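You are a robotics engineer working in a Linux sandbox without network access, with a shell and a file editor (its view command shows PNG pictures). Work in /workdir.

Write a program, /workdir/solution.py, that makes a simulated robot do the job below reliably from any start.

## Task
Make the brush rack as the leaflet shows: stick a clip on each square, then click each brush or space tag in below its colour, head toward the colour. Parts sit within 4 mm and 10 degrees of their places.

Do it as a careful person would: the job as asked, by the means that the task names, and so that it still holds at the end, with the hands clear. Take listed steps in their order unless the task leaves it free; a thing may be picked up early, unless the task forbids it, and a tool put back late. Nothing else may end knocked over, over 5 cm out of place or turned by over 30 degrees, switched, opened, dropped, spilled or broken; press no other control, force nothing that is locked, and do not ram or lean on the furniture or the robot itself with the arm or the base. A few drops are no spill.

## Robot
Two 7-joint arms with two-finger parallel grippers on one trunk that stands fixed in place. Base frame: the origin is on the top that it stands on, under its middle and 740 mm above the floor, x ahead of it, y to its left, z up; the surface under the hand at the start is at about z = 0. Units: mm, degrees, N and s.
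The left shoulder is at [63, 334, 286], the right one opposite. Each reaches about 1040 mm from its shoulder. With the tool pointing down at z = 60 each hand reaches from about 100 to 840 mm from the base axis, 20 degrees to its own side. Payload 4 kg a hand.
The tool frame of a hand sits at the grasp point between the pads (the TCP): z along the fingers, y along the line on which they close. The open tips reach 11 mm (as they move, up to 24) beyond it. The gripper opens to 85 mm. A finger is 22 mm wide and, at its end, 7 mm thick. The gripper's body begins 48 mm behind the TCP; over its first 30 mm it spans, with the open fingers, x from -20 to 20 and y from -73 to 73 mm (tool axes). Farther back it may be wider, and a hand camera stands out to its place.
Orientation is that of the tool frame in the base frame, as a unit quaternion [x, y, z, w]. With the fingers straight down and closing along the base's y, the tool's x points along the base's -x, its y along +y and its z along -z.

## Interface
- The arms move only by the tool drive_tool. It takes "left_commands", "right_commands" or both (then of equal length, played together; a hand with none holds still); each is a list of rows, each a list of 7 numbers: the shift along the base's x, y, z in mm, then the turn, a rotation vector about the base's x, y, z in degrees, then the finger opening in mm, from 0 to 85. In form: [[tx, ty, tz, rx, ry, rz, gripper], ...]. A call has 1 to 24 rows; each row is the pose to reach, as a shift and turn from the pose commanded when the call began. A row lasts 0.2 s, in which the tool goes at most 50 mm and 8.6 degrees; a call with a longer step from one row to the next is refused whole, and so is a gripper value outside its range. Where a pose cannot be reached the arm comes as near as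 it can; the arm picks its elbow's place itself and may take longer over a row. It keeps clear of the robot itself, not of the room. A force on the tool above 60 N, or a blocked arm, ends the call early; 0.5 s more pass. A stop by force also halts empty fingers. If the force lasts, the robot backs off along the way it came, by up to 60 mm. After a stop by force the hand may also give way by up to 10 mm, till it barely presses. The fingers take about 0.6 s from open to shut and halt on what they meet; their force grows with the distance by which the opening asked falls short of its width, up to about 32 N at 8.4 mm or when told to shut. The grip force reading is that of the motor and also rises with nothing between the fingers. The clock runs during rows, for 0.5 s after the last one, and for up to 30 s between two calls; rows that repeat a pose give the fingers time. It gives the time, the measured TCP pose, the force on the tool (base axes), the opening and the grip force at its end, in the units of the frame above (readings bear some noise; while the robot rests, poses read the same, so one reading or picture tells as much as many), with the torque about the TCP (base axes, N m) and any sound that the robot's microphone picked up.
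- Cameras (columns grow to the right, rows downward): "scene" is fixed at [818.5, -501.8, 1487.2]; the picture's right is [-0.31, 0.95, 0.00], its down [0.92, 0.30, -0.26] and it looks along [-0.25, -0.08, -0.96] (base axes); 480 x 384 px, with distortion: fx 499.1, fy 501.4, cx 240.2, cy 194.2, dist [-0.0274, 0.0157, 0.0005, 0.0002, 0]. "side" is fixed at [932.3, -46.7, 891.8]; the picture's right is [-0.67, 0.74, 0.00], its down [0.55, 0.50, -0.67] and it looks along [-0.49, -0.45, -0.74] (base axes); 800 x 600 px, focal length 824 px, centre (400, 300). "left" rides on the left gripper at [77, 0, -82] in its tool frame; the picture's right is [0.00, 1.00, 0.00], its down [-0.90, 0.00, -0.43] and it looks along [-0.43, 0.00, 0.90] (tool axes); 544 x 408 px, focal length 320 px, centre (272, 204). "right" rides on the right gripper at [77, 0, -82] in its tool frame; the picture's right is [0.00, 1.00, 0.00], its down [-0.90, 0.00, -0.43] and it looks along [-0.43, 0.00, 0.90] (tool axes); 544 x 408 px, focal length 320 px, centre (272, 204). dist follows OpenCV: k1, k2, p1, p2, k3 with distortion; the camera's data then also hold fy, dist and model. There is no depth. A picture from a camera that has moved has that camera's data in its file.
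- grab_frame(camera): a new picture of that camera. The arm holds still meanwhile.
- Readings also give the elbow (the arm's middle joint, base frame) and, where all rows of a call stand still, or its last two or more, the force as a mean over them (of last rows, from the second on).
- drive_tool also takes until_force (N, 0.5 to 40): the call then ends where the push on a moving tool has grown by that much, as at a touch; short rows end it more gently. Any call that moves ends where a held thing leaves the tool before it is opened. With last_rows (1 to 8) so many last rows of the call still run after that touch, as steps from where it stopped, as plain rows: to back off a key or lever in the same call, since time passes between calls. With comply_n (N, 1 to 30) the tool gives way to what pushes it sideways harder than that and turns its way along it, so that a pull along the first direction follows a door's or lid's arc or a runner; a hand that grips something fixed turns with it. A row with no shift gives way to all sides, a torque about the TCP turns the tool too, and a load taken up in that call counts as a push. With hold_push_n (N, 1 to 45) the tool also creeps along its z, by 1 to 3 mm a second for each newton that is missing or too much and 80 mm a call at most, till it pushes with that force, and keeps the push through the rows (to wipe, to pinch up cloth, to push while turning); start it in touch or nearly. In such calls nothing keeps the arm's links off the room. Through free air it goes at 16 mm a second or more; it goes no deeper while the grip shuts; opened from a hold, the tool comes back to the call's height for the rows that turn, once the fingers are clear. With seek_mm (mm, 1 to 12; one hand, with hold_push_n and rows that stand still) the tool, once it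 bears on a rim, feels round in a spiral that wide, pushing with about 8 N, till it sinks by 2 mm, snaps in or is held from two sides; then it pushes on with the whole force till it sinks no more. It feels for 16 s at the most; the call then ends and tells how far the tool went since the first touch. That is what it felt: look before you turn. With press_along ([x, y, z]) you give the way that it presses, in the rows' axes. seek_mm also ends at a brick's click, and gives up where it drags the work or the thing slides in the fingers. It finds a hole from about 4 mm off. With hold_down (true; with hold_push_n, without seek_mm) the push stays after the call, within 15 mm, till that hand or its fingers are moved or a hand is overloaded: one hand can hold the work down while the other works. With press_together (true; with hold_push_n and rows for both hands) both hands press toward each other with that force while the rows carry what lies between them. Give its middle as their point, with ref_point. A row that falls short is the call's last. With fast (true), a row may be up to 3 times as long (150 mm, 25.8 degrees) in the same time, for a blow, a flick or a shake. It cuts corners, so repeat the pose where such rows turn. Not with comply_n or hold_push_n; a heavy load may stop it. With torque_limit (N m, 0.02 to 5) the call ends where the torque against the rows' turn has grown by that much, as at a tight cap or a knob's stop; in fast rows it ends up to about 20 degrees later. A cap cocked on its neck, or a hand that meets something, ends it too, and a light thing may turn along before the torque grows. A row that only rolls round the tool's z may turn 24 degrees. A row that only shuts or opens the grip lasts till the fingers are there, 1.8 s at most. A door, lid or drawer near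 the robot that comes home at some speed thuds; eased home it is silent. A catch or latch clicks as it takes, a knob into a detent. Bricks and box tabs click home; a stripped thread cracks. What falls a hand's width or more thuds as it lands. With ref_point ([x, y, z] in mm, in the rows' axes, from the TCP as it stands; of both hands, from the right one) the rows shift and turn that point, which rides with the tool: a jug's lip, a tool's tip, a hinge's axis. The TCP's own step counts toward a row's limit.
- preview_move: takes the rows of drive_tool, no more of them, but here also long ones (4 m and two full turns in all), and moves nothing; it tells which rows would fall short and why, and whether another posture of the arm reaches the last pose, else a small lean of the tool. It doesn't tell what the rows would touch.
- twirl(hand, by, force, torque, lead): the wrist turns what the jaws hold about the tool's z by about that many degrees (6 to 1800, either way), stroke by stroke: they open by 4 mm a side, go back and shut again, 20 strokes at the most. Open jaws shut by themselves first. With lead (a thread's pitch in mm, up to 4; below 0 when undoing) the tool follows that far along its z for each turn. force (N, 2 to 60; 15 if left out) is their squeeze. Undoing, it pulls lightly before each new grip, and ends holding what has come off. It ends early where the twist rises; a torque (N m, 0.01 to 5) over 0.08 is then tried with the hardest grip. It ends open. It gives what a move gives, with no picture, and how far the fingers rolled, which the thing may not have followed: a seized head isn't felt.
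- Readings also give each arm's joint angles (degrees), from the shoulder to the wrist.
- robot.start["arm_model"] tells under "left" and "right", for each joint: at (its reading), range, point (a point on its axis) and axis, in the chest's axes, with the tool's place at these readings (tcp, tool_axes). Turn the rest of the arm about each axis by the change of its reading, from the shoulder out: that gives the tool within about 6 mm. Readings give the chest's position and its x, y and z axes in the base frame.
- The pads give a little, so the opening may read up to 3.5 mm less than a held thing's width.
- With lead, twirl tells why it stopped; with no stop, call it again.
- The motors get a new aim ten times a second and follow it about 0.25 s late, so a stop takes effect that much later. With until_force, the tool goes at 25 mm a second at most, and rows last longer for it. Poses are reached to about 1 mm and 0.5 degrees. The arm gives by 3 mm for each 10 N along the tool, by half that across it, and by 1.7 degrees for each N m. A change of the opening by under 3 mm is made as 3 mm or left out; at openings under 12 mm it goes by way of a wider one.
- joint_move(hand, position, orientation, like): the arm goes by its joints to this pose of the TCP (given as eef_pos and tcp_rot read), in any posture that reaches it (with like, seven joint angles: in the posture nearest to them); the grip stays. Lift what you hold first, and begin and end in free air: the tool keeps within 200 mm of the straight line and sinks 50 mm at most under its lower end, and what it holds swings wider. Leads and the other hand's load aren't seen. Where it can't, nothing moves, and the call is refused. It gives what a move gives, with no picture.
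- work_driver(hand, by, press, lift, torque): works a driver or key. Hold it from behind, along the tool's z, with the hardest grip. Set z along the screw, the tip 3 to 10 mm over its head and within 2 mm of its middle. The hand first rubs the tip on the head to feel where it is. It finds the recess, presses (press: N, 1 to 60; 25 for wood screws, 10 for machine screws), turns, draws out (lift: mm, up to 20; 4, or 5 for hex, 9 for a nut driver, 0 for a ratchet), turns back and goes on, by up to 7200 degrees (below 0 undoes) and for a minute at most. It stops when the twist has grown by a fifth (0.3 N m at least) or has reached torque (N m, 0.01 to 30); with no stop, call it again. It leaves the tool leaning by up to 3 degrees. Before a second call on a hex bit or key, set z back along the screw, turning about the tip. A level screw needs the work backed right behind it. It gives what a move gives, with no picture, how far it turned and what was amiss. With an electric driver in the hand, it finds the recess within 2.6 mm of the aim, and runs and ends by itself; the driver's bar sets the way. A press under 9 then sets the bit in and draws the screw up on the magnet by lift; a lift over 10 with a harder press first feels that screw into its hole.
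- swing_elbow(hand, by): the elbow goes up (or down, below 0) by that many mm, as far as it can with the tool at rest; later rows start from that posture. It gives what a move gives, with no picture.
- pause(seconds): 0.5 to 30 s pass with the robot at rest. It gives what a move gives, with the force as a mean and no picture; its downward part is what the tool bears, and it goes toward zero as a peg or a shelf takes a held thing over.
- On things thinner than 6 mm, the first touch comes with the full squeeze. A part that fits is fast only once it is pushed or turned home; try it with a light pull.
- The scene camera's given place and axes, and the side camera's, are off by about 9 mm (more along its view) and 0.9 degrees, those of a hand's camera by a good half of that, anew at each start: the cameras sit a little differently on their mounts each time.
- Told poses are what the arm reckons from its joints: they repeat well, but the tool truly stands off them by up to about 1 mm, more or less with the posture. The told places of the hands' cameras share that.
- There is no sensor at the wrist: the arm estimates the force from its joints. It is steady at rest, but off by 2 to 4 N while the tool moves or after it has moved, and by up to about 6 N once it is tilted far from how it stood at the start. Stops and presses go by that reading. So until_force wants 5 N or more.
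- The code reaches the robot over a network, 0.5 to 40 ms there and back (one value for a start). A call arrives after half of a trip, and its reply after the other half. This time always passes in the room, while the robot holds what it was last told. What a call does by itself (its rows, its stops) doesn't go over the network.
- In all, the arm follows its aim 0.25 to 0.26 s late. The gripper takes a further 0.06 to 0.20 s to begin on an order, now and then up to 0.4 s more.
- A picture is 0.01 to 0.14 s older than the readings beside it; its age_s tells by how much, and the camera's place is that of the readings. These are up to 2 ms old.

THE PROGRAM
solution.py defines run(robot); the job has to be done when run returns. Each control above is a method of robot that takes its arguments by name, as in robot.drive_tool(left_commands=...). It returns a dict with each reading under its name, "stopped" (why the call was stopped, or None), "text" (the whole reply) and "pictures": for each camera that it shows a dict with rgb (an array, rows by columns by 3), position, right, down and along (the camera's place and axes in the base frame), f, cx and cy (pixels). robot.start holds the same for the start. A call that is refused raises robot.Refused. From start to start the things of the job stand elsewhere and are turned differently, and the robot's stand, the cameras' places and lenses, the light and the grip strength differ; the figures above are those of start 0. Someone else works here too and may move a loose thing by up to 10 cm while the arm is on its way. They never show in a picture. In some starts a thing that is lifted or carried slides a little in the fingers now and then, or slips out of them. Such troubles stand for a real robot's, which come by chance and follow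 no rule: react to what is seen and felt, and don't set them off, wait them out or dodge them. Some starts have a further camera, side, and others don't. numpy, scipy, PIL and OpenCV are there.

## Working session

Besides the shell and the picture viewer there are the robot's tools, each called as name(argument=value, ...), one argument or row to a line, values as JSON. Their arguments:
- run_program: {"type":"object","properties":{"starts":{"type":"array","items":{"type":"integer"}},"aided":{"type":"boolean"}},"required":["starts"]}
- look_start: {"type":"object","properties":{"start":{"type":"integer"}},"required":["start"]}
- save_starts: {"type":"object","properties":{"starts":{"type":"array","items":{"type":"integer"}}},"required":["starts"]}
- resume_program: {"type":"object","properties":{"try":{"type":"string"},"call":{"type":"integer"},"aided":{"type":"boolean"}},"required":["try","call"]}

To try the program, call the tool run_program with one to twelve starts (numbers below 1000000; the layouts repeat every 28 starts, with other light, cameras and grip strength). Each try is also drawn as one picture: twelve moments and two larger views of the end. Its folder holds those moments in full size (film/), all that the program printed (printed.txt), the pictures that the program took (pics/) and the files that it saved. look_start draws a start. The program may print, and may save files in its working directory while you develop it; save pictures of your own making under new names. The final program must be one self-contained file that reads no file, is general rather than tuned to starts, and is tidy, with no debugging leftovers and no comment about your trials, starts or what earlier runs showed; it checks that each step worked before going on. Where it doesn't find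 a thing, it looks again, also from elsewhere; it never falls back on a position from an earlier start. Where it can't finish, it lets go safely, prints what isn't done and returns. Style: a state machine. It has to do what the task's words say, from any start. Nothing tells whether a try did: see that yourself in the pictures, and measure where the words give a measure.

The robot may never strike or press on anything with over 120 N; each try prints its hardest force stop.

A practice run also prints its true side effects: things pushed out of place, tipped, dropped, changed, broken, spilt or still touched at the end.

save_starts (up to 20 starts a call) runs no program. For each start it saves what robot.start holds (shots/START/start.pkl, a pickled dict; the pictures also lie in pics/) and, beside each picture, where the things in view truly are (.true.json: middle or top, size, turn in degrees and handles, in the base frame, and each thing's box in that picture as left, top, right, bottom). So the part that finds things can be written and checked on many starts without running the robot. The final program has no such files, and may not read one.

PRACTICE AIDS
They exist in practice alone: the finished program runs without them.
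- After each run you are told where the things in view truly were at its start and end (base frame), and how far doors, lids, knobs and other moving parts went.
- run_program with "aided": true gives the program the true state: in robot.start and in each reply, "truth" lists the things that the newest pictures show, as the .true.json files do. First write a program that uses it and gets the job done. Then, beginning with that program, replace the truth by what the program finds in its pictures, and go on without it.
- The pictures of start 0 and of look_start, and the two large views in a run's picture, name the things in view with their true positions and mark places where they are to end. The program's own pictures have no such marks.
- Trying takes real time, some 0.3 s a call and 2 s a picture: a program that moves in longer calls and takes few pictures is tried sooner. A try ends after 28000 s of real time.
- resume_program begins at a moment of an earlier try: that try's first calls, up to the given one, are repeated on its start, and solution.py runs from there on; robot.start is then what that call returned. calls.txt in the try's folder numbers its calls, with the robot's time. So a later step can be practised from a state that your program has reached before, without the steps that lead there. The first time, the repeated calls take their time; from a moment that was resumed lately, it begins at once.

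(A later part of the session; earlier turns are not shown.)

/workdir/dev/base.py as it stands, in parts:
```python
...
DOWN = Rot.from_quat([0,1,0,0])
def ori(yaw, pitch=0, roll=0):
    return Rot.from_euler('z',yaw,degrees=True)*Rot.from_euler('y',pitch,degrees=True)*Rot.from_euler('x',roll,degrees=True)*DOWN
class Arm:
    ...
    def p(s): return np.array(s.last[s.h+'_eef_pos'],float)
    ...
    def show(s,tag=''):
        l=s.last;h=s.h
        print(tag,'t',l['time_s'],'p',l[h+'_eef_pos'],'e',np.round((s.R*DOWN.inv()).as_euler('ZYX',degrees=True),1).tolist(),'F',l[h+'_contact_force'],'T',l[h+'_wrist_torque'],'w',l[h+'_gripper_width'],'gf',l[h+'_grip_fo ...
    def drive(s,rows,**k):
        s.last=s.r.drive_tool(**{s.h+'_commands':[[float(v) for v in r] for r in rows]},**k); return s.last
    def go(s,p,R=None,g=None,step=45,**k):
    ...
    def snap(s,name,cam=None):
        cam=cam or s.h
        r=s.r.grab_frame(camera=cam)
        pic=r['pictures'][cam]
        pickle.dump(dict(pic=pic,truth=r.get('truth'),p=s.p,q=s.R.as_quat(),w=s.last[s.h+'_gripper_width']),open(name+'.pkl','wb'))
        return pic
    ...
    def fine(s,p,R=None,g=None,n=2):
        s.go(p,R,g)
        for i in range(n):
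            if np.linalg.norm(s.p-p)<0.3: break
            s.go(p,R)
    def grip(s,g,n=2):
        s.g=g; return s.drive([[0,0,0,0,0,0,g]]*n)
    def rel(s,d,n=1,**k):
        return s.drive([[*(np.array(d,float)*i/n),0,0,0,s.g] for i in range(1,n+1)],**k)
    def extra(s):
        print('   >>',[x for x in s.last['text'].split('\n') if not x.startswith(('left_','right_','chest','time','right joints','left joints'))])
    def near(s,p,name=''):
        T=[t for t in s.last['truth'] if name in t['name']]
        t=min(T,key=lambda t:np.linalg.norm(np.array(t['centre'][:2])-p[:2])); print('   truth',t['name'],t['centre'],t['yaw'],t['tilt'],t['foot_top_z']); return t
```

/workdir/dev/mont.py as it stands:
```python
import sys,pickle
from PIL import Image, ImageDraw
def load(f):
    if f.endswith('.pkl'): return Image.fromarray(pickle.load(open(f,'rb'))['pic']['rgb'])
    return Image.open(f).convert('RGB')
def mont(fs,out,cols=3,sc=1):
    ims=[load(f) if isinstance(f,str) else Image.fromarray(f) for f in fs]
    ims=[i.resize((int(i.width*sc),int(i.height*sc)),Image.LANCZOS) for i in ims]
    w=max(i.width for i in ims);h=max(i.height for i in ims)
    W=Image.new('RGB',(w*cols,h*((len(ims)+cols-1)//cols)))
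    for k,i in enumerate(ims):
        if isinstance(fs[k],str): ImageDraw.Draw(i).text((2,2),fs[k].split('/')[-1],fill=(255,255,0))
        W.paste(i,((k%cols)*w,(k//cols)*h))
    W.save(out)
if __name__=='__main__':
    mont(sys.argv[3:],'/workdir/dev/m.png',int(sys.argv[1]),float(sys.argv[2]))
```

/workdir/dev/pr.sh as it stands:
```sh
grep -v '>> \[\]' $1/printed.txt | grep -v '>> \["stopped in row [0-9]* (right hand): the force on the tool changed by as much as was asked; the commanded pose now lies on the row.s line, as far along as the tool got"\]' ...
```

View /workdir/dev/m.png

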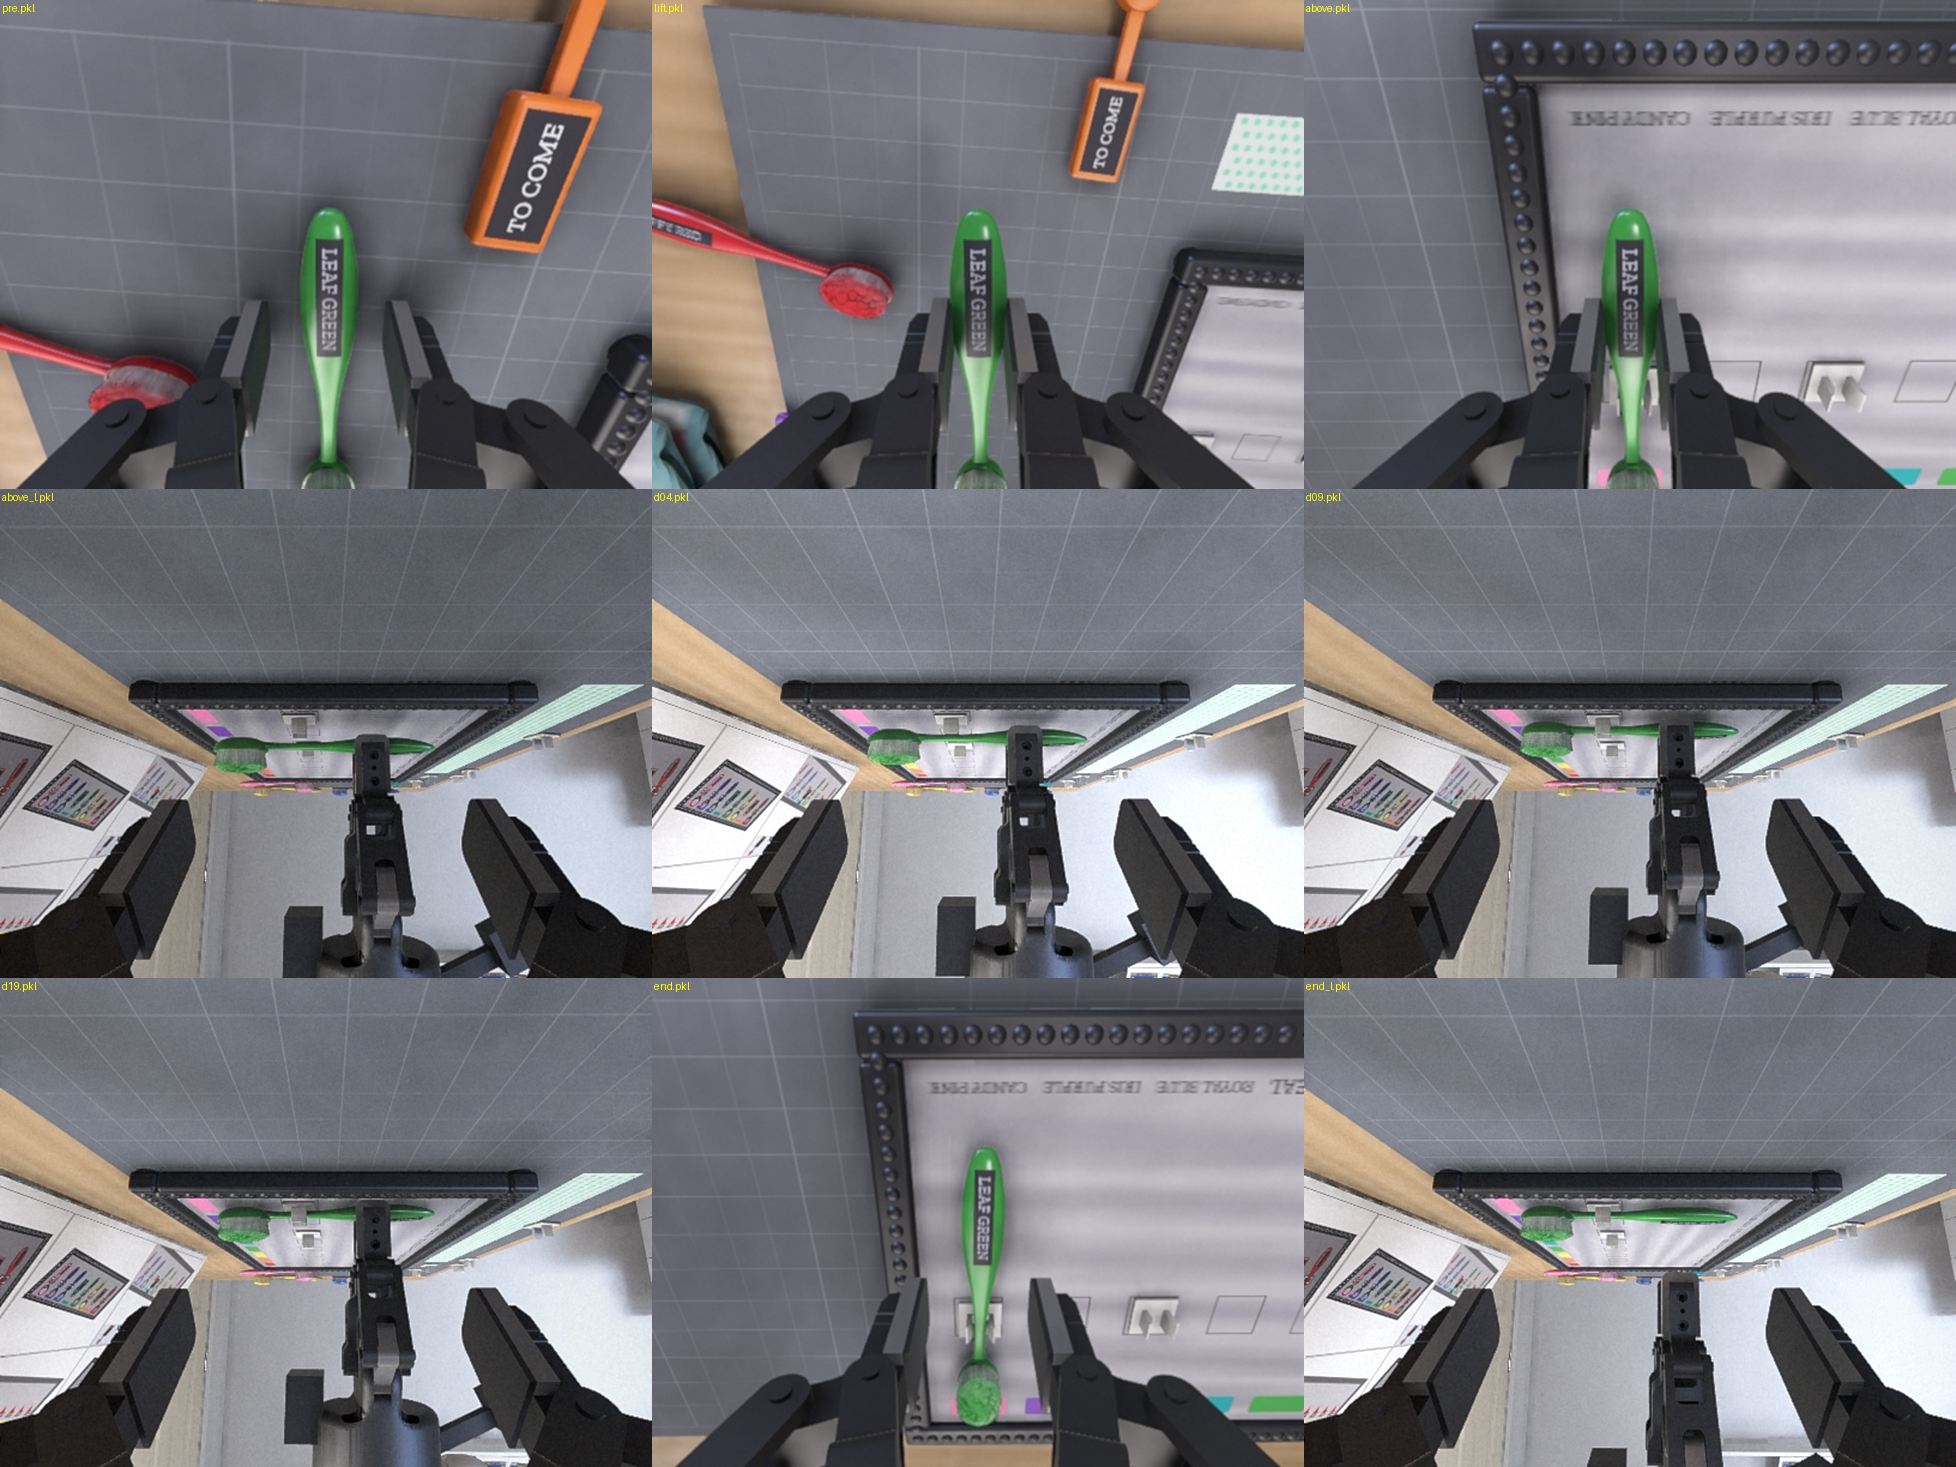

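```bash
cd /workdir; cat dev/base.py > solution.py; cat >> solution.py <<'E'
def pull(a,n):
    a.go([358,-493.7,80],ori(180),35); a.fine([358,-493.7,44],ori(180),35); a.grip(0); a.show('grip'); a.extra()
    for i in range(n):
        a.drive([[0,0,1.05,0,0,0,0]]*3); a.show('pull'); a.extra(); a.near(a.p,'ink'); a.near(a.p,'clip')
    a.drive([[0,0,-1.05*n,0,0,0,0]]*3); a.show('back'); a.extra()
    a.grip(35); a.rel([0,0,40],2); a.near(a.p,'ink')
def run(robot):
    a=Arm(robot)
    pull(a,5)
    a.go([309,-493.7,80],ori(90),15); a.fine([309,-493.7,60],ori(90)); a.snap('pre'); a.snap('pre_l','left')
    a.rel([0,0,-15],12,until_force=6); a.show('touch'); a.extra()
    for i in range(12):
        a.rel([0,0,-1.1]); a.show('down'); a.extra(); a.near(a.p,'ink')
    a.snap('pr'); a.snap('pr_l','left')
    a.rel([0,0,50],5); a.extra();a.near(a.p,'ink')
    pull(a,6)
    print(' '*3000)
E
```

```text
(no output)
```

resume_program(
  try="009_start0",
  call=83,
  aided=true,
)

```text
start 0: the program ran to its end; ended at 132 s after 49 calls; force stops 0; side effects: none; picture: runs/010_start0/film.png
truly, at the start (base frame, mm): beaded brush frame middle [332.0, -650.0, 15.0], turned 90.0 degrees; adhesive brush clip middle [491.0, -943.0, 15.0], turned 127.0 degrees; adhesive brush clip middle [413.0, -893.0, 15.0], turned -115.0 degrees; adhesive brush clip middle [527.0, -585.0, 15.0], turned 73.0 degrees; adhesive brush clip middle [540.0, -808.0, 15.0], turned 171.0 degrees; adhesive brush clip middle [544.0, -870.0, 15.0], turned 155.0 degrees; adhesive brush clip middle [498.0, -875.0, 15.0], turned -105.0 degrees; adhesive brush clip middle [500.0, -530.0, 15.0], turned 90.0 degrees; adhesive brush clip middle [417.0, -409.0, 15.0], turned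 -58.0 degrees; ink brush middle [434.0, -226.0, 18.0], turned 164.0 degrees; space tag middle [528.0, -396.0, 14.0], turned -94.0 degrees; ink brush middle [248.0, -1049.0, 20.0], turned 69.0 degrees; ink brush middle [419.0, -345.0, 20.0], turned 94.0 degrees; space tag middle [447.0, -973.0, 14.0], turned 176.0 degrees; ink brush middle [410.0, -1084.0, 17.0], turned 104.0 degrees; ink brush middle [242.0, -230.0, 19.0], turned 96.0 degrees
truly, at the end (base frame, mm): beaded brush frame middle [332.0, -650.0, 15.0], turned 90.0 degrees; adhesive brush clip middle [491.0, -943.0, 15.0], turned 127.0 degrees; adhesive brush clip middle [413.0, -893.0, 15.0], turned -115.0 degrees; adhesive brush clip middle [527.0, -585.0, 15.0], turned 73.0 degrees; adhesive brush clip middle [540.0, -808.0, 15.0], turned 171.0 degrees; adhesive brush clip middle [544.0, -870.0, 15.0], turned 155.0 degrees; adhesive brush clip middle [498.0, -875.0, 15.0], turned -105.0 degrees; adhesive brush clip middle [311.0, -583.0, 24.0], turned 90.0 degrees; adhesive brush clip middle [308.0, -493.0, 24.0], turned -91.0 degrees; ink brush middle [434.0, -226.0, 18.0], turned 164.0 degrees; space tag middle [528.0, -396.0, 14.0], turned -94.0 degrees; ink brush middle [247.0, -1050.0, 19.0], turned 69.0 degrees; ink brush middle [325.0, -493.0, 29.0], turned 90.0 degrees; space tag middle [447.0, -973.0, 14.0], turned 176.0 degrees; ink brush middle [410.0, -1084.0, 17.0], turned 104.0 degrees; ink brush middle [242.0, -231.0, 19.0], turned 96.0 degrees
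```

```bash
cd /workdir; sh dev/pr.sh runs/010_start0 | awk '/^   *(truth|clip)/{printf "%s",$0;next}{printf "\n%s",$0}' | sed 's/truth ink//'; cd runs/010_start0;  python3 ../../dev/mont.py 2 1.3 pre.pkl pre_l.pkl pr.pkl pr_l.pkl
```

```text
grip t 88.6 p [357.7, -493.4, 43.4] e [-179.9, 0.0, -0.2] F [-2.2, -0.8, 0.3] T [0.21, -0.38, 0.04] w 19.2 gf 32.1 
pull t 89.8 p [357.8, -493.2, 44.3] e [-179.9, 0.0, -0.2] F [-1.9, -0.7, -0.2] T [0.11, -0.28, 0.12] w 19.2 gf 32.0     brush [327.0, -493.0, 31.0] 90.0 0 [19.0, 43.0]    clip [309.0, -494.0, 24.0] -90.0 0 [17.0, 31.0]
pull t 90.8 p [357.8, -493.3, 45.3] e [-179.9, 0.0, -0.2] F [-2.1, -0.8, -0.3] T [0.16, -0.24, 0.01] w 19.2 gf 32.1     brush [327.0, -493.0, 32.0] 90.0 0 [20.0, 44.0]    clip [309.0, -494.0, 24.0] -90.0 0 [17.0, 31.0]
pull t 92.0 p [357.5, -493.1, 46.5] e [-179.9, 0.1, -0.2] F [-1.8, -1.0, -0.5] T [0.16, -0.19, -0.03] w 19.2 gf 31.9     brush [327.0, -493.0, 33.0] 90.0 0 [21.0, 45.0]    clip [309.0, -494.0, 24.0] -90.0 0 [17.0, 31.0]
pull t 93.1 p [357.7, -493.2, 47.7] e [-179.9, 0.0, -0.2] F [-1.6, -1.0, -0.6] T [0.15, -0.27, -0.01] w 19.2 gf 32.4     brush [327.0, -493.0, 34.0] 90.0 0 [22.0, 46.0]    clip [309.0, -494.0, 24.0] -90.0 0 [17.0, 31.0]
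pull t 94.2 p [357.4, -493.1, 48.7] e [-179.9, 0.0, -0.3] F [-2.2, -1.1, -0.9] T [0.19, -0.41, -0.1] w 19.2 gf 31.8     brush [327.0, -493.0, 35.0] 90.0 0 [23.0, 47.0]    clip [309.0, -494.0, 24.0] -90.0 0 [17.0, 31.0]
back t 95.3 p [357.6, -493.4, 43.9] e [-179.9, 0.0, -0.2] F [-1.7, -1.3, 0.2] T [0.26, -0.27, 0.03] w 19.2 gf 32.1     brush [327.0, -493.0, 30.0] 90.0 0 [18.0, 42.0]
touch t 105.2 p [309.5, -494.6, 50.2] e [90.0, 0.0, 0.3] F [-1.0, -0.9, 0.5] T [0.14, -0.16, 0.05] w 15.6 gf 0.0 stop TOUCH []
   >> ['heard: snap', "TOUCH"]
down t 105.9 p [308.3, -494.1, 49.6] e [90.0, 0.0, 0.3] F [-0.7, -0.8, 1.3] T [0.02, -0.18, 0.01] w 15.6 gf 0.3     brush [326.0, -493.0, 29.0] 90.0 0 [17.0, 41.0]
down t 106.6 p [308.6, -494.2, 49.5] e [90.0, 0.0, 0.2] F [-1.5, -0.5, 3.2] T [0.06, -0.21, 0.05] w 15.1 gf 0.2     brush [326.0, -493.0, 29.0] 90.0 0 [17.0, 40.0]
down t 107.3 p [308.6, -494.2, 49.5] e [90.0, 0.0, 0.2] F [-1.8, -0.4, 6.1] T [0.08, -0.21, 0.04] w 15.1 gf 0.1     brush [326.0, -493.0, 29.0] 90.0 0 [17.0, 40.0]
down t 108.0 p [309.0, -494.3, 49.5] e [90.0, 0.0, 0.2] F [-1.8, 0.1, 8.2] T [0.07, -0.23, 0.0] w 15.6 gf 0.2     brush [326.0, -493.0, 29.0] 90.0 0 [17.0, 40.0]
down t 108.7 p [309.8, -494.1, 49.2] e [90.0, 0.0, 0.0] F [-1.3, 0.5, 10.6] T [0.15, -0.19, -0.02] w 15.6 gf 0.3     brush [326.0, -493.0, 29.0] 90.0 0 [17.0, 40.0]
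down t 109.4 p [309.8, -494.2, 49.2] e [90.0, 0.0, 0.0] F [-1.8, 1.2, 13.8] T [0.21, -0.22, -0.03] w 16.1 gf 1.2     brush [326.0, -493.0, 29.0] 90.0 0 [17.0, 40.0]
down t 110.8 p [309.6, -494.2, 49.4] e [90.0, 0.2, -0.1] F [-2.4, 2.3, 18.8] T [0.22, -0.34, 0.04] w 12.7 gf 9.0     brush [326.0, -493.0, 29.0] 90.0 0 [17.0, 41.0]
down t 112.2 p [310.3, -494.3, 49.0] e [90.3, 0.2, 0.0] F [-1.5, 2.2, 18.6] T [0.27, -0.24, -0.01] w 18.7 gf 0.8     brush [326.0, -493.0, 29.0] 90.0 0 [17.0, 41.0]
down t 112.8 p [309.7, -494.3, 49.3] e [90.3, 0.1, -0.1] F [-3.5, 2.1, 23.9] T [0.32, -0.19, -0.06] w 13.5 gf 1.7     brush [326.0, -493.0, 29.0] 90.0 0 [17.0, 41.0]
down t 113.6 p [309.8, -494.3, 49.3] e [90.3, 0.1, -0.1] F [-3.9, 2.5, 26.4] T [0.31, -0.18, -0.07] w 13.5 gf 2.5     brush [326.0, -493.0, 29.0] 90.0 0 [17.0, 41.0]
down t 114.3 p [309.8, -494.3, 49.2] e [90.3, 0.1, -0.1] F [-4.1, 2.4, 29.2] T [0.36, -0.14, -0.06] w 13.5 gf 2.7     brush [326.0, -493.0, 29.0] 90.0 0 [17.0, 41.0]
down t 115.0 p [309.9, -494.3, 49.2] e [90.3, 0.1, -0.1] F [-4.5, 2.8, 31.9] T [0.36, -0.12, -0.07] w 14.0 gf 3.1     brush [326.0, -493.0, 29.0] 90.0 0 [17.0, 41.0]
   >> ['stopped in row 3 (right hand): the held thing left the tool; the commanded pose is now the measured one']    brush [326.0, -493.0, 29.0] 90.0 0 [17.0, 41.0]
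grip t 122.2 p [358.5, -493.0, 44.0] e [179.9, 0.5, -0.0] F [-0.7, -1.1, -0.3] T [0.26, -0.26, 0.0] w 19.2 gf 32.3 
pull t 123.3 p [357.8, -492.8, 45.9] e [179.9, 0.5, -0.1] F [-0.8, -1.1, -0.5] T [0.18, -0.21, 0.04] w 19.2 gf 31.6     brush [325.0, -493.0, 30.0] 90.0 0 [19.0, 42.0]    clip [308.0, -493.0, 25.0] -90.0 0 [18.0, 32.0]
pull t 124.5 p [358.1, -493.0, 46.8] e [179.9, 0.5, -0.1] F [-0.9, -0.7, 0.1] T [0.13, -0.16, -0.05] w 19.2 gf 31.9     brush [325.0, -493.0, 31.0] 90.0 0 [19.0, 43.0]    clip [308.0, -493.0, 26.0] -90.0 0 [19.0, 33.0]
pull t 125.5 p [358.2, -493.0, 47.6] e [179.9, 0.5, -0.1] F [-1.1, -0.2, -0.2] T [0.06, -0.19, 0.03] w 19.2 gf 31.6     brush [325.0, -493.0, 32.0] 90.0 0 [20.0, 44.0]    clip [308.0, -493.0, 27.0] -90.0 0 [20.0, 34.0]
pull t 126.7 p [358.0, -492.9, 48.4] e [179.9, 0.5, -0.1] F [-1.1, -0.4, -0.7] T [0.0, -0.23, -0.01] w 19.2 gf 31.7     brush [325.0, -493.0, 33.0] 90.0 0 [21.0, 45.0]    clip [308.0, -493.0, 28.0] -90.0 0 [21.0, 35.0]
pull t 127.8 p [358.0, -493.1, 50.4] e [179.9, 0.3, -0.1] F [-0.9, -0.7, -0.5] T [0.07, -0.15, -0.1] w 19.2 gf 32.1     brush [325.0, -493.0, 35.0] 90.0 0 [23.0, 47.0]    clip [308.0, -493.0, 30.0] -90.0 0 [23.0, 37.0]
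pull t 128.9 p [358.2, -492.9, 51.2] e [179.9, 0.5, -0.1] F [-1.0, -0.5, -0.6] T [0.02, -0.08, -0.03] w 19.2 gf 31.8     brush [325.0, -493.0, 36.0] 90.0 0 [24.0, 48.0]    clip [308.0, -493.0, 31.0] -90.0 0 [24.0, 37.0]
back t 130.0 p [357.9, -493.0, 45.3] e [179.9, 0.5, -0.1] F [-1.2, -0.5, 0.1] T [0.0, -0.28, 0.1] w 19.2 gf 32.1     brush [325.0, -493.0, 29.0] 90.0 0 [17.0, 41.0]
                                                                                                                                                                                                                            
```

```bash
cd /workdir; cat >> dev/base.py <<'E'
def get(a,p,name):
    T=[t for t in a.last['truth'] if name in t['name']]
    return min(T,key=lambda t:np.linalg.norm(np.array(t['centre'][:2])-np.array(p[:2])))
def state(a,p,name):
    return [(t['centre'],t['yaw'],t['tilt'],t['foot_top_z']) for t in (get(a,p,name),get(a,p,'clip'),get(a,p,'frame'))]
def bondtest(a,p,name='ink',half=74.5):
    t=get(a,p,name); x,y,_=t['centre']
    a.go([*a.p[:2],90]); a.go([x+half+17,y,90],ori(90),0); a.go([x+half+17,y,44],ori(90))
    print('TEST before',state(a,p,name))
    a.rel([-14,0,0],10); print('TEST after ',state(a,p,name),a.last['right_contact_force']); a.extra()
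    a.rel([5,0,0]); a.rel([0,0,45],2)
E
cat dev/base.py > solution.py; cat >> solution.py <<'E'
def press(a,dx,g,depth,n):
    c=get(a,[310,-493],'clip')['centre']
    print('PRESS',dx,g,depth)
    a.go([c[0]+dx,c[1],80],ori(90),g); a.fine([c[0]+dx,c[1],57],ori(90))
    a.rel([0,0,-7-depth],n); a.show('press'); a.extra(); print(state(a,c,'ink'))
    a.rel([0,0,40],6); a.extra()
    bondtest(a,c)
def run(robot):
    a=Arm(robot)
    press(a,-1,16,4,10)
    press(a,-1,16,9,10)
    press(a,15,0,5,10)
    press(a,15,0,10,10)
    c=get(a,[310,-493],'clip')['centre']
    a.go([c[0]+55,c[1]-26,80],ori(90),0); a.fine([c[0]+55,c[1]-24,44],ori(90),0)
    for i in range(8):
        a.rel([0,1.05,0]); print(a.p,a.last['right_contact_force'],state(a,c,'ink')); a.extra()
    a.rel([0,-5,0]);a.rel([0,0,40],2)
    press(a,-1,16,10,10)
    print(' '*3000)
E
```

```text
(no output)
```

resume_program(
  try="009_start0",
  call=83,
  aided=true,
)

```text
start 0: the program ran to its end; ended at 170 s after 74 calls; force stops 0; side effects: none; picture: runs/011_start0/film.png
truly, at the start (base frame, mm): beaded brush frame middle [332.0, -650.0, 15.0], turned 90.0 degrees; adhesive brush clip middle [491.0, -943.0, 15.0], turned 127.0 degrees; adhesive brush clip middle [413.0, -893.0, 15.0], turned -115.0 degrees; adhesive brush clip middle [527.0, -585.0, 15.0], turned 73.0 degrees; adhesive brush clip middle [540.0, -808.0, 15.0], turned 171.0 degrees; adhesive brush clip middle [544.0, -870.0, 15.0], turned 155.0 degrees; adhesive brush clip middle [498.0, -875.0, 15.0], turned -105.0 degrees; adhesive brush clip middle [500.0, -530.0, 15.0], turned 90.0 degrees; adhesive brush clip middle [417.0, -409.0, 15.0], turned -58.0 degrees; ink brush middle [434.0,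 -226.0, 18.0], turned 164.0 degrees; space tag middle [528.0, -396.0, 14.0], turned -94.0 degrees; ink brush middle [248.0, -1049.0, 20.0], turned 69.0 degrees; ink brush middle [419.0, -345.0, 20.0], turned 94.0 degrees; space tag middle [447.0, -973.0, 14.0], turned 176.0 degrees; ink brush middle [410.0, -1084.0, 17.0], turned 104.0 degrees; ink brush middle [242.0, -230.0, 19.0], turned 96.0 degrees
truly, at the end (base frame, mm): beaded brush frame middle [332.0, -650.0, 15.0], turned 90.0 degrees; adhesive brush clip middle [491.0, -943.0, 15.0], turned 127.0 degrees; adhesive brush clip middle [413.0, -893.0, 15.0], turned -115.0 degrees; adhesive brush clip middle [527.0, -585.0, 15.0], turned 73.0 degrees; adhesive brush clip middle [540.0, -808.0, 15.0], turned 171.0 degrees; adhesive brush clip middle [544.0, -870.0, 15.0], turned 155.0 degrees; adhesive brush clip middle [498.0, -875.0, 15.0], turned -105.0 degrees; adhesive brush clip middle [311.0, -583.0, 24.0], turned 90.0 degrees; adhesive brush clip middle [285.0, -492.0, 24.0], turned -84.0 degrees; ink brush middle [434.0, -226.0, 18.0], turned 164.0 degrees; space tag middle [528.0, -396.0, 14.0], turned -94.0 degrees; ink brush middle [247.0, -1050.0, 19.0], turned 69.0 degrees; ink brush middle [303.0, -491.0, 29.0], turned 95.0 degrees; space tag middle [447.0, -973.0, 14.0], turned 176.0 degrees; ink brush middle [410.0, -1084.0, 17.0], turned 104.0 degrees; ink brush middle [242.0, -230.0, 19.0], turned 96.0 degrees
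```

```bash
cd /workdir; sh dev/pr.sh runs/011_start0 | sed 's/\.0\([],)]\)/\1/g'
```

```text
PRESS -1 16 4
press t 92.3 p [308.8, -494.1, 49.5] e [89.8, 0.3, 0.2] F [-0.9, -0.9, 8.5] T [0.07, -0.35, 0.09] w 16.1 gf 0.1 
   >> ['heard: snap']
[([326, -494, 29], 89, 0, [17, 40]), ([309, -494, 24], -90, 0, [17, 30]), ([332, -650, 15], 90, 0, [8, 22])]
TEST before [([324, -493, 29], 88, 0, [17, 41]), ([306, -493, 24], -90, 0, [17, 31]), ([332, -650, 15], 90, 0, [8, 22])]
TEST after  [([321, -493, 29], 89, 0, [17, 41]), ([304, -493, 24], -90, 0, [17, 31]), ([332, -650, 15], 90, 0, [8, 22])] [-1.2, -0.2, -0.8]
PRESS -1 16 9
press t 108.0 p [303.3, -493.6, 49.1] e [90, 0, -0.5] F [-3, 1.5, 21.3] T [-0.02, -0.32, 0] w 16.4 gf 1.4 
[([320, -493, 29], 89, 0, [17, 40]), ([303, -493, 24], -90, 0, [17, 30]), ([332, -650, 15], 90, 0, [8, 22])]
TEST before [([320, -493, 29], 89, 0, [17, 41]), ([303, -492, 24], -90, 0, [17, 31]), ([332, -650, 15], 90, 0, [8, 22])]
TEST after  [([316, -494, 29], 89, 0, [17, 41]), ([298, -494, 24], -89, 0, [17, 31]), ([332, -650, 15], 90, 0, [8, 22])] [-0.9, -0.3, 0.9]
PRESS 15 0 5
press t 122.4 p [313.4, -494, 49.4] e [90, 0.5, -0.2] F [-3.4, 0.9, 11.2] T [0.05, -0.24, 0.06] w 0.0 gf 25.6 
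[([316, -494, 29], 90, 0, [17, 40]), ([298, -494, 24], -89, 0, [17, 30]), ([332, -650, 15], 90, 0, [8, 22])]
TEST before [([315, -493, 29], 90, 0, [17, 41]), ([298, -493, 24], -89, 0, [17, 31]), ([332, -650, 15], 90, 0, [8, 22])]
TEST after  [([312, -493, 29], 90, 0, [17, 41]), ([294, -493, 24], -89, 0, [17, 31]), ([332, -650, 15], 90, 0, [8, 22])] [-0.5, -0.4, 0.7]
PRESS 15 0 10
press t 136.4 p [308.7, -492.4, 49.2] e [90.2, 0.5, -0.3] F [-4.5, 1, 27.3] T [0.36, -0.03, 0.09] w 0.0 gf 25.7 
[([312, -493, 29], 90, 0, [17, 40]), ([294, -493, 24], -89, 0, [17, 30]), ([332, -650, 15], 90, 0, [8, 22])]
TEST before [([311, -493, 29], 90, 0, [17, 41]), ([294, -493, 24], -89, 0, [17, 31]), ([332, -650, 15], 90, 0, [8, 22])]
TEST after  [([308, -493, 29], 90, 0, [17, 41]), ([290, -493, 24], -89, 0, [17, 31]), ([332, -650, 15], 90, 0, [8, 22])] [-0.6, 0.4, -0.5]
[ 344.9 -516.2   43.4] [-1.5, 0.2, 0.3] [([308, -493, 29], 90, 0, [17, 41]), ([290, -493, 24], -89, 0, [17, 31]), ([332, -650, 15], 90, 0, [8, 22])]
[ 345.5 -515.1   43.4] [-1.8, -0.4, 0.5] [([308, -493, 29], 90, 0, [17, 41]), ([290, -493, 24], -89, 0, [17, 31]), ([332, -650, 15], 90, 0, [8, 22])]
[ 345.1 -514.1   43.4] [-1.7, -0.2, 0.3] [([308, -493, 29], 90, 0, [17, 41]), ([290, -493, 24], -89, 0, [17, 31]), ([332, -650, 15], 90, 0, [8, 22])]
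[ 345.  -512.8   43.7] [-1.4, -0.2, 0.2] [([308, -493, 29], 91, 0, [17, 41]), ([290, -493, 24], -88, 0, [17, 31]), ([332, -650, 15], 90, 0, [8, 22])]
[ 345.3 -511.5   43.5] [-1.3, -0.6, -0.1] [([308, -492, 29], 92, 0, [17, 41]), ([290, -493, 24], -87, 0, [17, 31]), ([332, -650, 15], 90, 0, [8, 22])]
[ 345.2 -510.4   43.4] [-1.4, -0.3, -0.2] [([308, -492, 29], 93, 0, [17, 41]), ([290, -492, 24], -86, 0, [17, 31]), ([332, -650, 15], 90, 0, [8, 22])]
[ 344.7 -509.3   43.5] [-1.5, -0.4, -0.3] [([307, -491, 29], 94, 0, [17, 41]), ([290, -492, 24], -85, 0, [17, 31]), ([332, -650, 15], 90, 0, [8, 22])]
[ 345.5 -508.2   43.6] [-1, -0.6, -0.1] [([308, -491, 29], 95, 0, [17, 41]), ([290, -492, 24], -84, 0, [17, 31]), ([332, -650, 15], 90, 0, [8, 22])]
PRESS -1 16 10
press t 160.9 p [290.7, -492.1, 49.1] e [90.4, 0.1, -0.2] F [-2.5, 3.5, 26.2] T [0.11, -0.16, 0.09] w 16.9 gf 1.8 
[([307, -491, 29], 95, 0, [17, 40]), ([289, -492, 24], -84, 0, [17, 30]), ([332, -650, 15], 90, 0, [8, 22])]
TEST before [([306, -491, 29], 95, 0, [17, 41]), ([289, -492, 24], -84, 0, [17, 31]), ([332, -650, 15], 90, 0, [8, 22])]
TEST after  [([303, -491, 29], 95, 0, [17, 41]), ([285, -492, 24], -84, 0, [17, 31]), ([332, -650, 15], 90, 0, [8, 22])] [-1.6, -0.1, -0.7]
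                                                                                                                                                                                                                            
```

```bash
cd /workdir; cat >> dev/base.py <<'E'
def az(p): return np.degrees(np.arctan2(p[1]+334,p[0]-63))
def travel(a,p,yaw,g=None,z=110):
    a.go([*a.p[:2],max(z,a.p[2])])
    y0=(a.R*DOWN.inv()).as_euler('ZYX',degrees=True)[0]
    y0=az(a.p)+(y0-az(a.p))%360; y1=az(p)+(yaw-az(p))%360
    if abs(y1-y0)>150: a.go((a.p+[*p[:2],z])/2,ori((y0+y1)/2),g)
    a.go([*p[:2],z],ori(y1),g)
def best(p,yaw): return min([yaw,yaw+180],key=lambda y:abs((y-az(p))%360-180))
def fine(a,p,R):
    for i in range(6):
        a.go(p,R)
        if np.linalg.norm((a.p-p)[:2])<.35: break
        p=np.array(p)+[0,0,1.2 if i%2==0 else -1.2]
def clip(a,p,y,depth=9):
    t=get(a,p,'clip'); p=t['centre'][:2]; yaw=best(p,t['yaw']); R=ori(yaw)
    travel(a,p,yaw,30)
    fine(a,[*p,50],R); a.go([*p,37],R); a.grip(0); a.rel([0,0,60],3)
    travel(a,[310,y],90); fine(a,[310,y,52],ori(90))
    a.rel([0,0,-12],10,until_force=6); a.rel([0,0,-depth],5); a.show('press'); a.rel([0,0,depth],3); a.show('relax')
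    a.drive([[0,0,1.05,0,0,0,0]]*3); a.show('pull'); a.rel([0,0,-1.05]); a.grip(20); a.rel([0,0,50],3); return a.near(a.p)
def lay(a,p,name,y):
    t=get(a,p,name); ax=np.array([-np.sin(np.radians(t['yaw'])),np.cos(np.radians(t['yaw']))])
    gy,cy=(-30,17.7) if name=='ink' else (-21,13)
    p=np.array(t['centre'][:2])+ax*gy
    yaw=best(p,t['yaw']+90); fy=180+yaw-t['yaw']-90
    travel(a,p,yaw,40); a.go([*p,33.5],ori(yaw)); a.grip(0); a.show('grip'); a.rel([0,0,70],4)
    c=get(a,[310,y],'clip')['centre']
    q=np.array([c[0]+cy-gy,c[1],58]); travel(a,q,fy); fine(a,q,ori(fy)); a.near(a.p,name); a.snap('above_%d'%y)
    a.rel([0,0,44.3-a.p[2]],6); a.show('laid'); a.extra(); a.grip(30); a.rel([0,0,50],3); print(state(a,c,name)); a.snap('laid_%d'%y)
E
cat dev/base.py > solution.py; cat >> solution.py <<'E'
def run(robot):
    a=Arm(robot)
    a.go([400,-650,300],ori(90)); a.show()
    Y=[-807.5+45*i for i in range(8)]
    clip(a,[417,-409],Y[3]); clip(a,[500,-530],Y[1]); clip(a,[413,-893],Y[0]); clip(a,[527,-585],Y[4])
    lay(a,[419,-345],'ink',Y[3]); lay(a,[434,-226],'ink',Y[0]); lay(a,[528,-396],'tag',Y[1]); lay(a,[447,-973],'tag',Y[4])
    print(' '*3000)
E
```

```text
(no output)
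```

run_program(
  starts=[0],
  aided=true,
)

```text
start 0: the program ran to its end; ended at 192 s after 154 calls; force stops 0; side effects: none; picture: runs/012_start0/film.png
truly, at the start (base frame, mm): beaded brush frame middle [332.0, -650.0, 15.0], turned 90.0 degrees; adhesive brush clip middle [491.0, -943.0, 15.0], turned 127.0 degrees; adhesive brush clip middle [413.0, -893.0, 15.0], turned -115.0 degrees; adhesive brush clip middle [527.0, -585.0, 15.0], turned 73.0 degrees; adhesive brush clip middle [540.0, -808.0, 15.0], turned 171.0 degrees; adhesive brush clip middle [544.0, -870.0, 15.0], turned 155.0 degrees; adhesive brush clip middle [498.0, -875.0, 15.0], turned -105.0 degrees; adhesive brush clip middle [500.0, -530.0, 15.0], turned 90.0 degrees; adhesive brush clip middle [417.0, -409.0, 15.0], turned -58.0 degrees; ink brush middle [434.0, -226.0, 18.0], turned 164.0 degrees; space tag middle [528.0, -396.0, 14.0], turned -94.0 degrees; ink brush middle [248.0, -1049.0, 20.0], turned 69.0 degrees; ink brush middle [419.0, -345.0, 20.0], turned 94.0 degrees; space tag middle [447.0, -973.0, 14.0], turned 176.0 degrees; ink brush middle [410.0, -1084.0, 17.0], turned 104.0 degrees; ink brush middle [242.0, -230.0, 19.0], turned 96.0 degrees
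truly, at the end (base frame, mm): beaded brush frame middle [332.0, -650.0, 15.0], turned 90.0 degrees; adhesive brush clip middle [491.0, -943.0, 15.0], turned 127.0 degrees; adhesive brush clip middle [310.0, -808.0, 24.0], turned -90.0 degrees; adhesive brush clip middle [310.0, -628.0, 24.0], turned 90.0 degrees; adhesive brush clip middle [540.0, -808.0, 15.0], turned 171.0 degrees; adhesive brush clip middle [544.0, -870.0, 15.0], turned 155.0 degrees; adhesive brush clip middle [498.0, -875.0, 15.0], turned -105.0 degrees; adhesive brush clip middle [310.0, -762.0, 24.0], turned 90.0 degrees; adhesive brush clip middle [309.0, -673.0, 24.0], turned -90.0 degrees; ink brush middle [328.0, -808.0, 30.0], turned 89.0 degrees; space tag middle [323.0, -762.0, 24.0], turned 90.0 degrees; ink brush middle [247.0, -1050.0, 19.0], turned 69.0 degrees; ink brush middle [327.0, -673.0, 30.0], turned 89.0 degrees; space tag middle [324.0, -628.0, 24.0], turned 89.0 degrees; ink brush middle [410.0, -1084.0, 17.0], turned 104.0 degrees; ink brush middle [242.0, -230.0, 19.0], turned 96.0 degrees
```

```bash
cd /workdir; sh dev/pr.sh runs/012_start0 | sed 's/\.0\([],)]\)/\1/g'; cd runs/012_start0; python3 ../../dev/mont.py 4 0.9 above*.pkl laid*.pkl
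```

```text
 t 3.0 p [400, -650, 300.3] e [90.1, 0.1, -0.1] F [-1.6, -0.9, -0.8] T [0.06, -0.22, 0.05] w 85.3 gf 0.1 
press t 27.0 p [309.4, -672.3, 46.2] e [90, 0.2, 0.2] F [-4, 3.5, 20.2] T [0.22, -0.05, 0.09] w 9.9 gf 31.8 
relax t 28.1 p [309.3, -672.3, 46.2] e [90, 0.1, 0.2] F [-0.6, -1, 1.3] T [0.13, -0.12, 0.09] w 9.9 gf 32.2 
pull t 29.2 p [309.4, -672.3, 47.4] e [90, 0.1, 0.2] F [-0.6, -1, 0.6] T [0.17, -0.08, 0.04] w 9.9 gf 31.9 
    clip [309, -673, 24] -90.0 0 [17, 31]
press t 51.1 p [310.7, -762.9, 45.3] e [89.8, 0.4, -0.1] F [-3.9, 3.6, 16.1] T [0.1, -0.24, 0.21] w 9.9 gf 31.6 
relax t 52.2 p [310.7, -762.9, 45.2] e [89.8, 0.5, -0] F [-0.8, -2.4, -0.5] T [-0.08, -0.32, 0.22] w 9.9 gf 32.0 
pull t 53.3 p [310.2, -762.1, 46.2] e [90, 0.2, 0.1] F [-1.5, 0.2, 0.3] T [-0.02, -0.21, 0.19] w 9.9 gf 31.6 
    clip [310, -763, 24] 90.0 0 [17, 31]
press t 75.3 p [310.1, -807.9, 45.3] e [90.1, -0.2, -0.2] F [-3.8, 6, 17] T [0.1, -0.14, 0.1] w 9.9 gf 32.0 
relax t 76.4 p [310.1, -807.8, 45.4] e [90.1, -0.2, -0.3] F [-0.1, -1.7, 0.2] T [-0.04, -0.24, 0.1] w 9.9 gf 32.1 
pull t 77.5 p [309.6, -807.4, 46.2] e [90.1, -0.3, -0.2] F [-1.2, -0.1, 0.2] T [0.02, -0.28, 0.07] w 9.9 gf 31.6 
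    clip [310, -808, 24] -90.0 0 [17, 31]
press t 102.5 p [310.7, -628.1, 45.6] e [89.8, 0.3, -0] F [-5, 3.5, 20.5] T [0.16, -0.15, -0.03] w 9.9 gf 31.9 
relax t 103.6 p [310.7, -628.1, 45.6] e [89.8, 0.3, -0] F [-1.5, -0.2, 0.2] T [0.06, -0.23, -0.04] w 9.9 gf 31.9 
pull t 104.7 p [310.8, -628.4, 46.7] e [89.8, 0.2, 0.1] F [-1.5, -0.5, -0.4] T [0.11, -0.29, 0] w 9.9 gf 31.7 
    clip [310, -628, 24] 90.0 0 [17, 31]
grip t 113.4 p [448.9, -342.7, 32.8] e [-175.9, 0, -0.1] F [-1.7, 0.5, 0] T [0.02, -0.22, 0.09] w 19.2 gf 31.4 
   truth ink brush [326, -673, 47] 90.0 1 [34, 59]
laid t 123.7 p [356.9, -673.1, 44.7] e [-179.9, -0.2, -0] F [-0.9, 0.2, -0.1] T [0.12, -0.25, 0.07] w 19.2 gf 31.8 
[([327, -673, 30], 89, 0, [18, 42]), ([309, -673, 24], -90, 0, [17, 31]), ([332, -650, 15], 90, 0, [8, 22])]
grip t 133.3 p [441.8, -196.6, 33.5] e [-106.1, -0.1, 0.3] F [-0.7, -0.3, 0.4] T [-0.02, -0.13, 0.04] w 17.9 gf 32.3 
   truth ink brush [327, -808, 43] 91.0 3 [28, 57]
laid t 145.0 p [357.8, -808, 47.5] e [179.5, 0.3, -0.2] F [-3.3, 2.4, 5.7] T [0.15, -0.29, 0.05] w 17.7 gf 31.8 
[([328, -808, 30], 89, 0, [18, 42]), ([310, -808, 24], -90, 0, [17, 31]), ([332, -650, 15], 90, 0, [8, 22])]
grip t 153.9 p [506.7, -394.6, 34.2] e [175.9, 0, 0] F [-1.5, -0.1, 0.7] T [0, -0.28, 0.05] w 22.1 gf 32.1 
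   truth space tag [323, -762, 38] 90.0 0 [33, 44]
laid t 170.3 p [343.9, -762.3, 44.4] e [0, 0, 0.1] F [-1.3, 0.5, 0.7] T [-0.15, -0.23, 0.06] w 22.1 gf 32.5 
[([323, -762, 24], 90, 2, [17, 30]), ([310, -762, 24], 90, 0, [17, 31]), ([332, -650, 15], 90, 0, [8, 22])]
grip t 178.6 p [448.3, -951.8, 33.7] e [86.2, -0.2, -0.3] F [-1.2, -1.7, -0.1] T [0.16, -0.21, 0.05] w 22.1 gf 31.4 
   truth space tag [323, -628, 38] 90.0 0 [32, 43]
laid t 189.3 p [344.3, -627.9, 44.4] e [-0.1, -0.1, -0.1] F [-0.7, 0.4, 0.3] T [0.06, -0.16, 0.09] w 22.1 gf 31.4 
[([324, -628, 24], 89, 2, [17, 30]), ([310, -628, 24], 90, 0, [17, 31]), ([332, -650, 15], 90, 0, [8, 22])]
                                                                                                                                                                                                                            
```

View /workdir/dev/m.png

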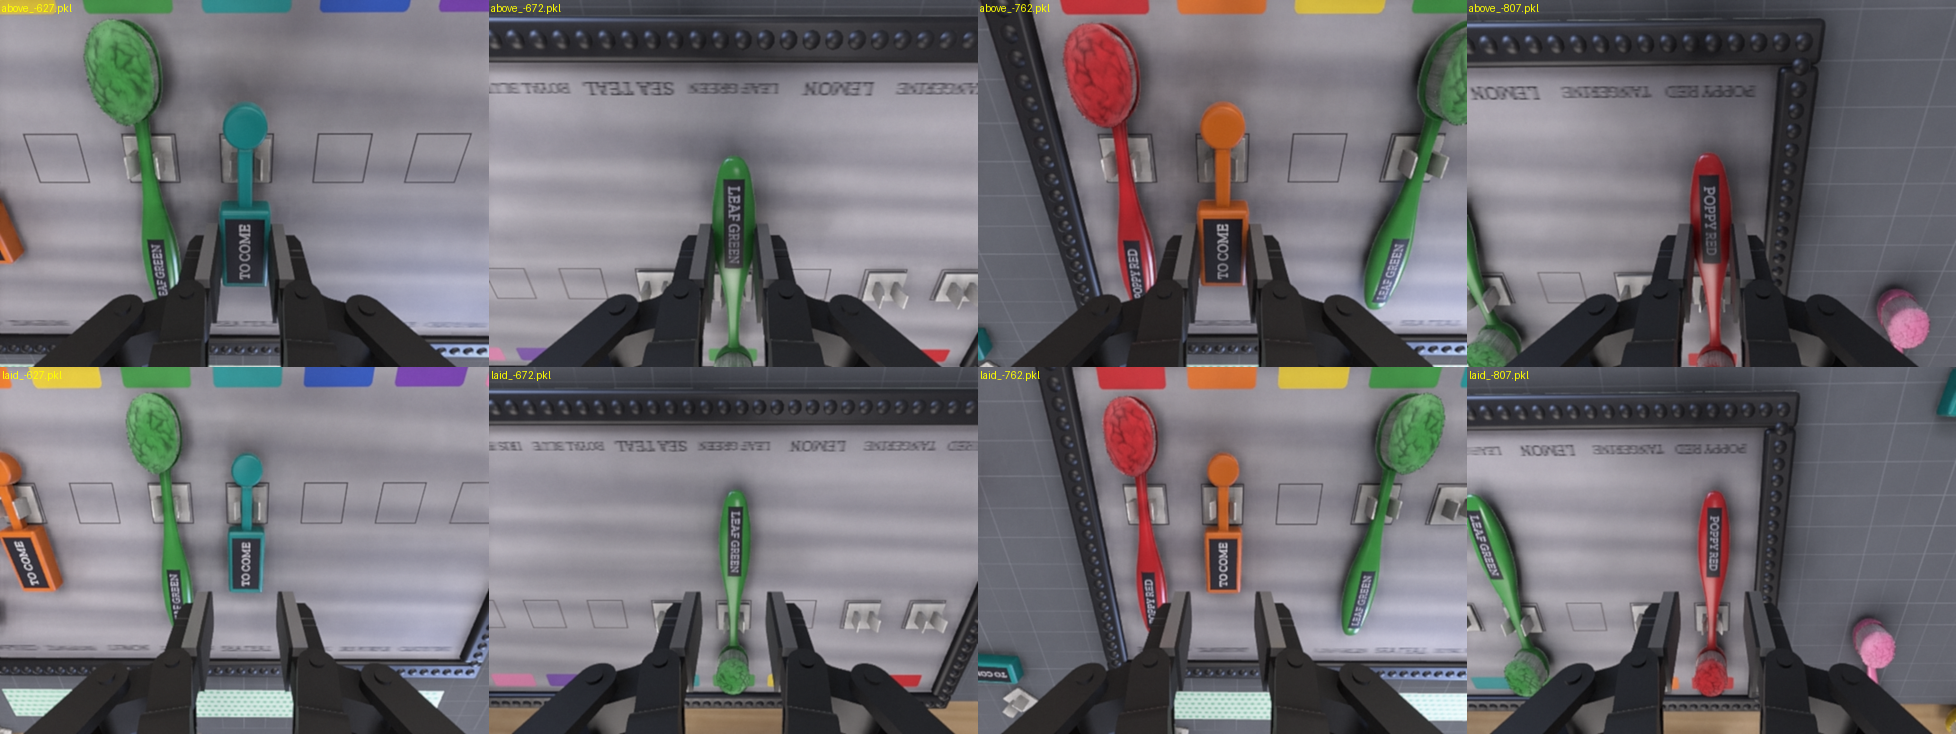

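```bash
cd /workdir; cat dev/base.py > solution.py; cat >> solution.py <<'E'
def st(a):
    c=get(a,a.p,'clip'); f=get(a,a.p,'frame'); return c['centre'],c['yaw'],c['tilt'],f['centre'][:2]
def side(a,z,sgn):
    "fingers 16 apart round the prongs"
    p=a.p.copy(); a.go([*p[:2],z],ori(90)); s0=st(a); F0=np.array(a.last['right_contact_force'])
    a.drive([[sgn*min(i,5),0,0,0,0,0,a.g] for i in range(1,9)]); print('  SIDE z',z,np.round(a.last['right_contact_force']-F0,1),np.round(a.p-p,1),s0,st(a)); a.extra()
    a.rel([-sgn*3.5,0,0])
def run(robot):
    a=Arm(robot); a.g=0
    sg=1
    for k,(y,depth,n,nup,z) in enumerate([(-762.5,10,5,3,43),(-762.5,10,10,10,43),(-672.5,10,5,3,50),(-672.5,14,5,3,43),(-807.5,14,5,3,50),(-807.5,7,5,3,43),(-492.5,7,5,3,43),(-492.5,5,5,3,43),(-650,10,5,3,43)]):
        f=get(a,a.p,'frame')['centre']
        print('==',y,depth,n,nup)
        a.go([f[0]-22,y,60],ori(90)); a.go([f[0]-22,y,50],ori(90))
        a.rel([0,0,-8],8,until_force=6); a.show('touch'); a.grip(16)
        a.rel([0,0,-depth-1.7],n); a.show('press'); a.extra(); z0=a.p[2]
        a.rel([0,0,depth+2],nup); a.show('up'); a.extra()
        side(a,z0+1+z-43,sg); sg=-sg
        c=get(a,a.p,'clip')['centre']
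        a.go([c[0],c[1],45.7],ori(90)); a.grip(0); a.rel([0,0,20],3); print('  lifted',st(a))
    print(' '*3000)
E
```

```text
(no output)
```

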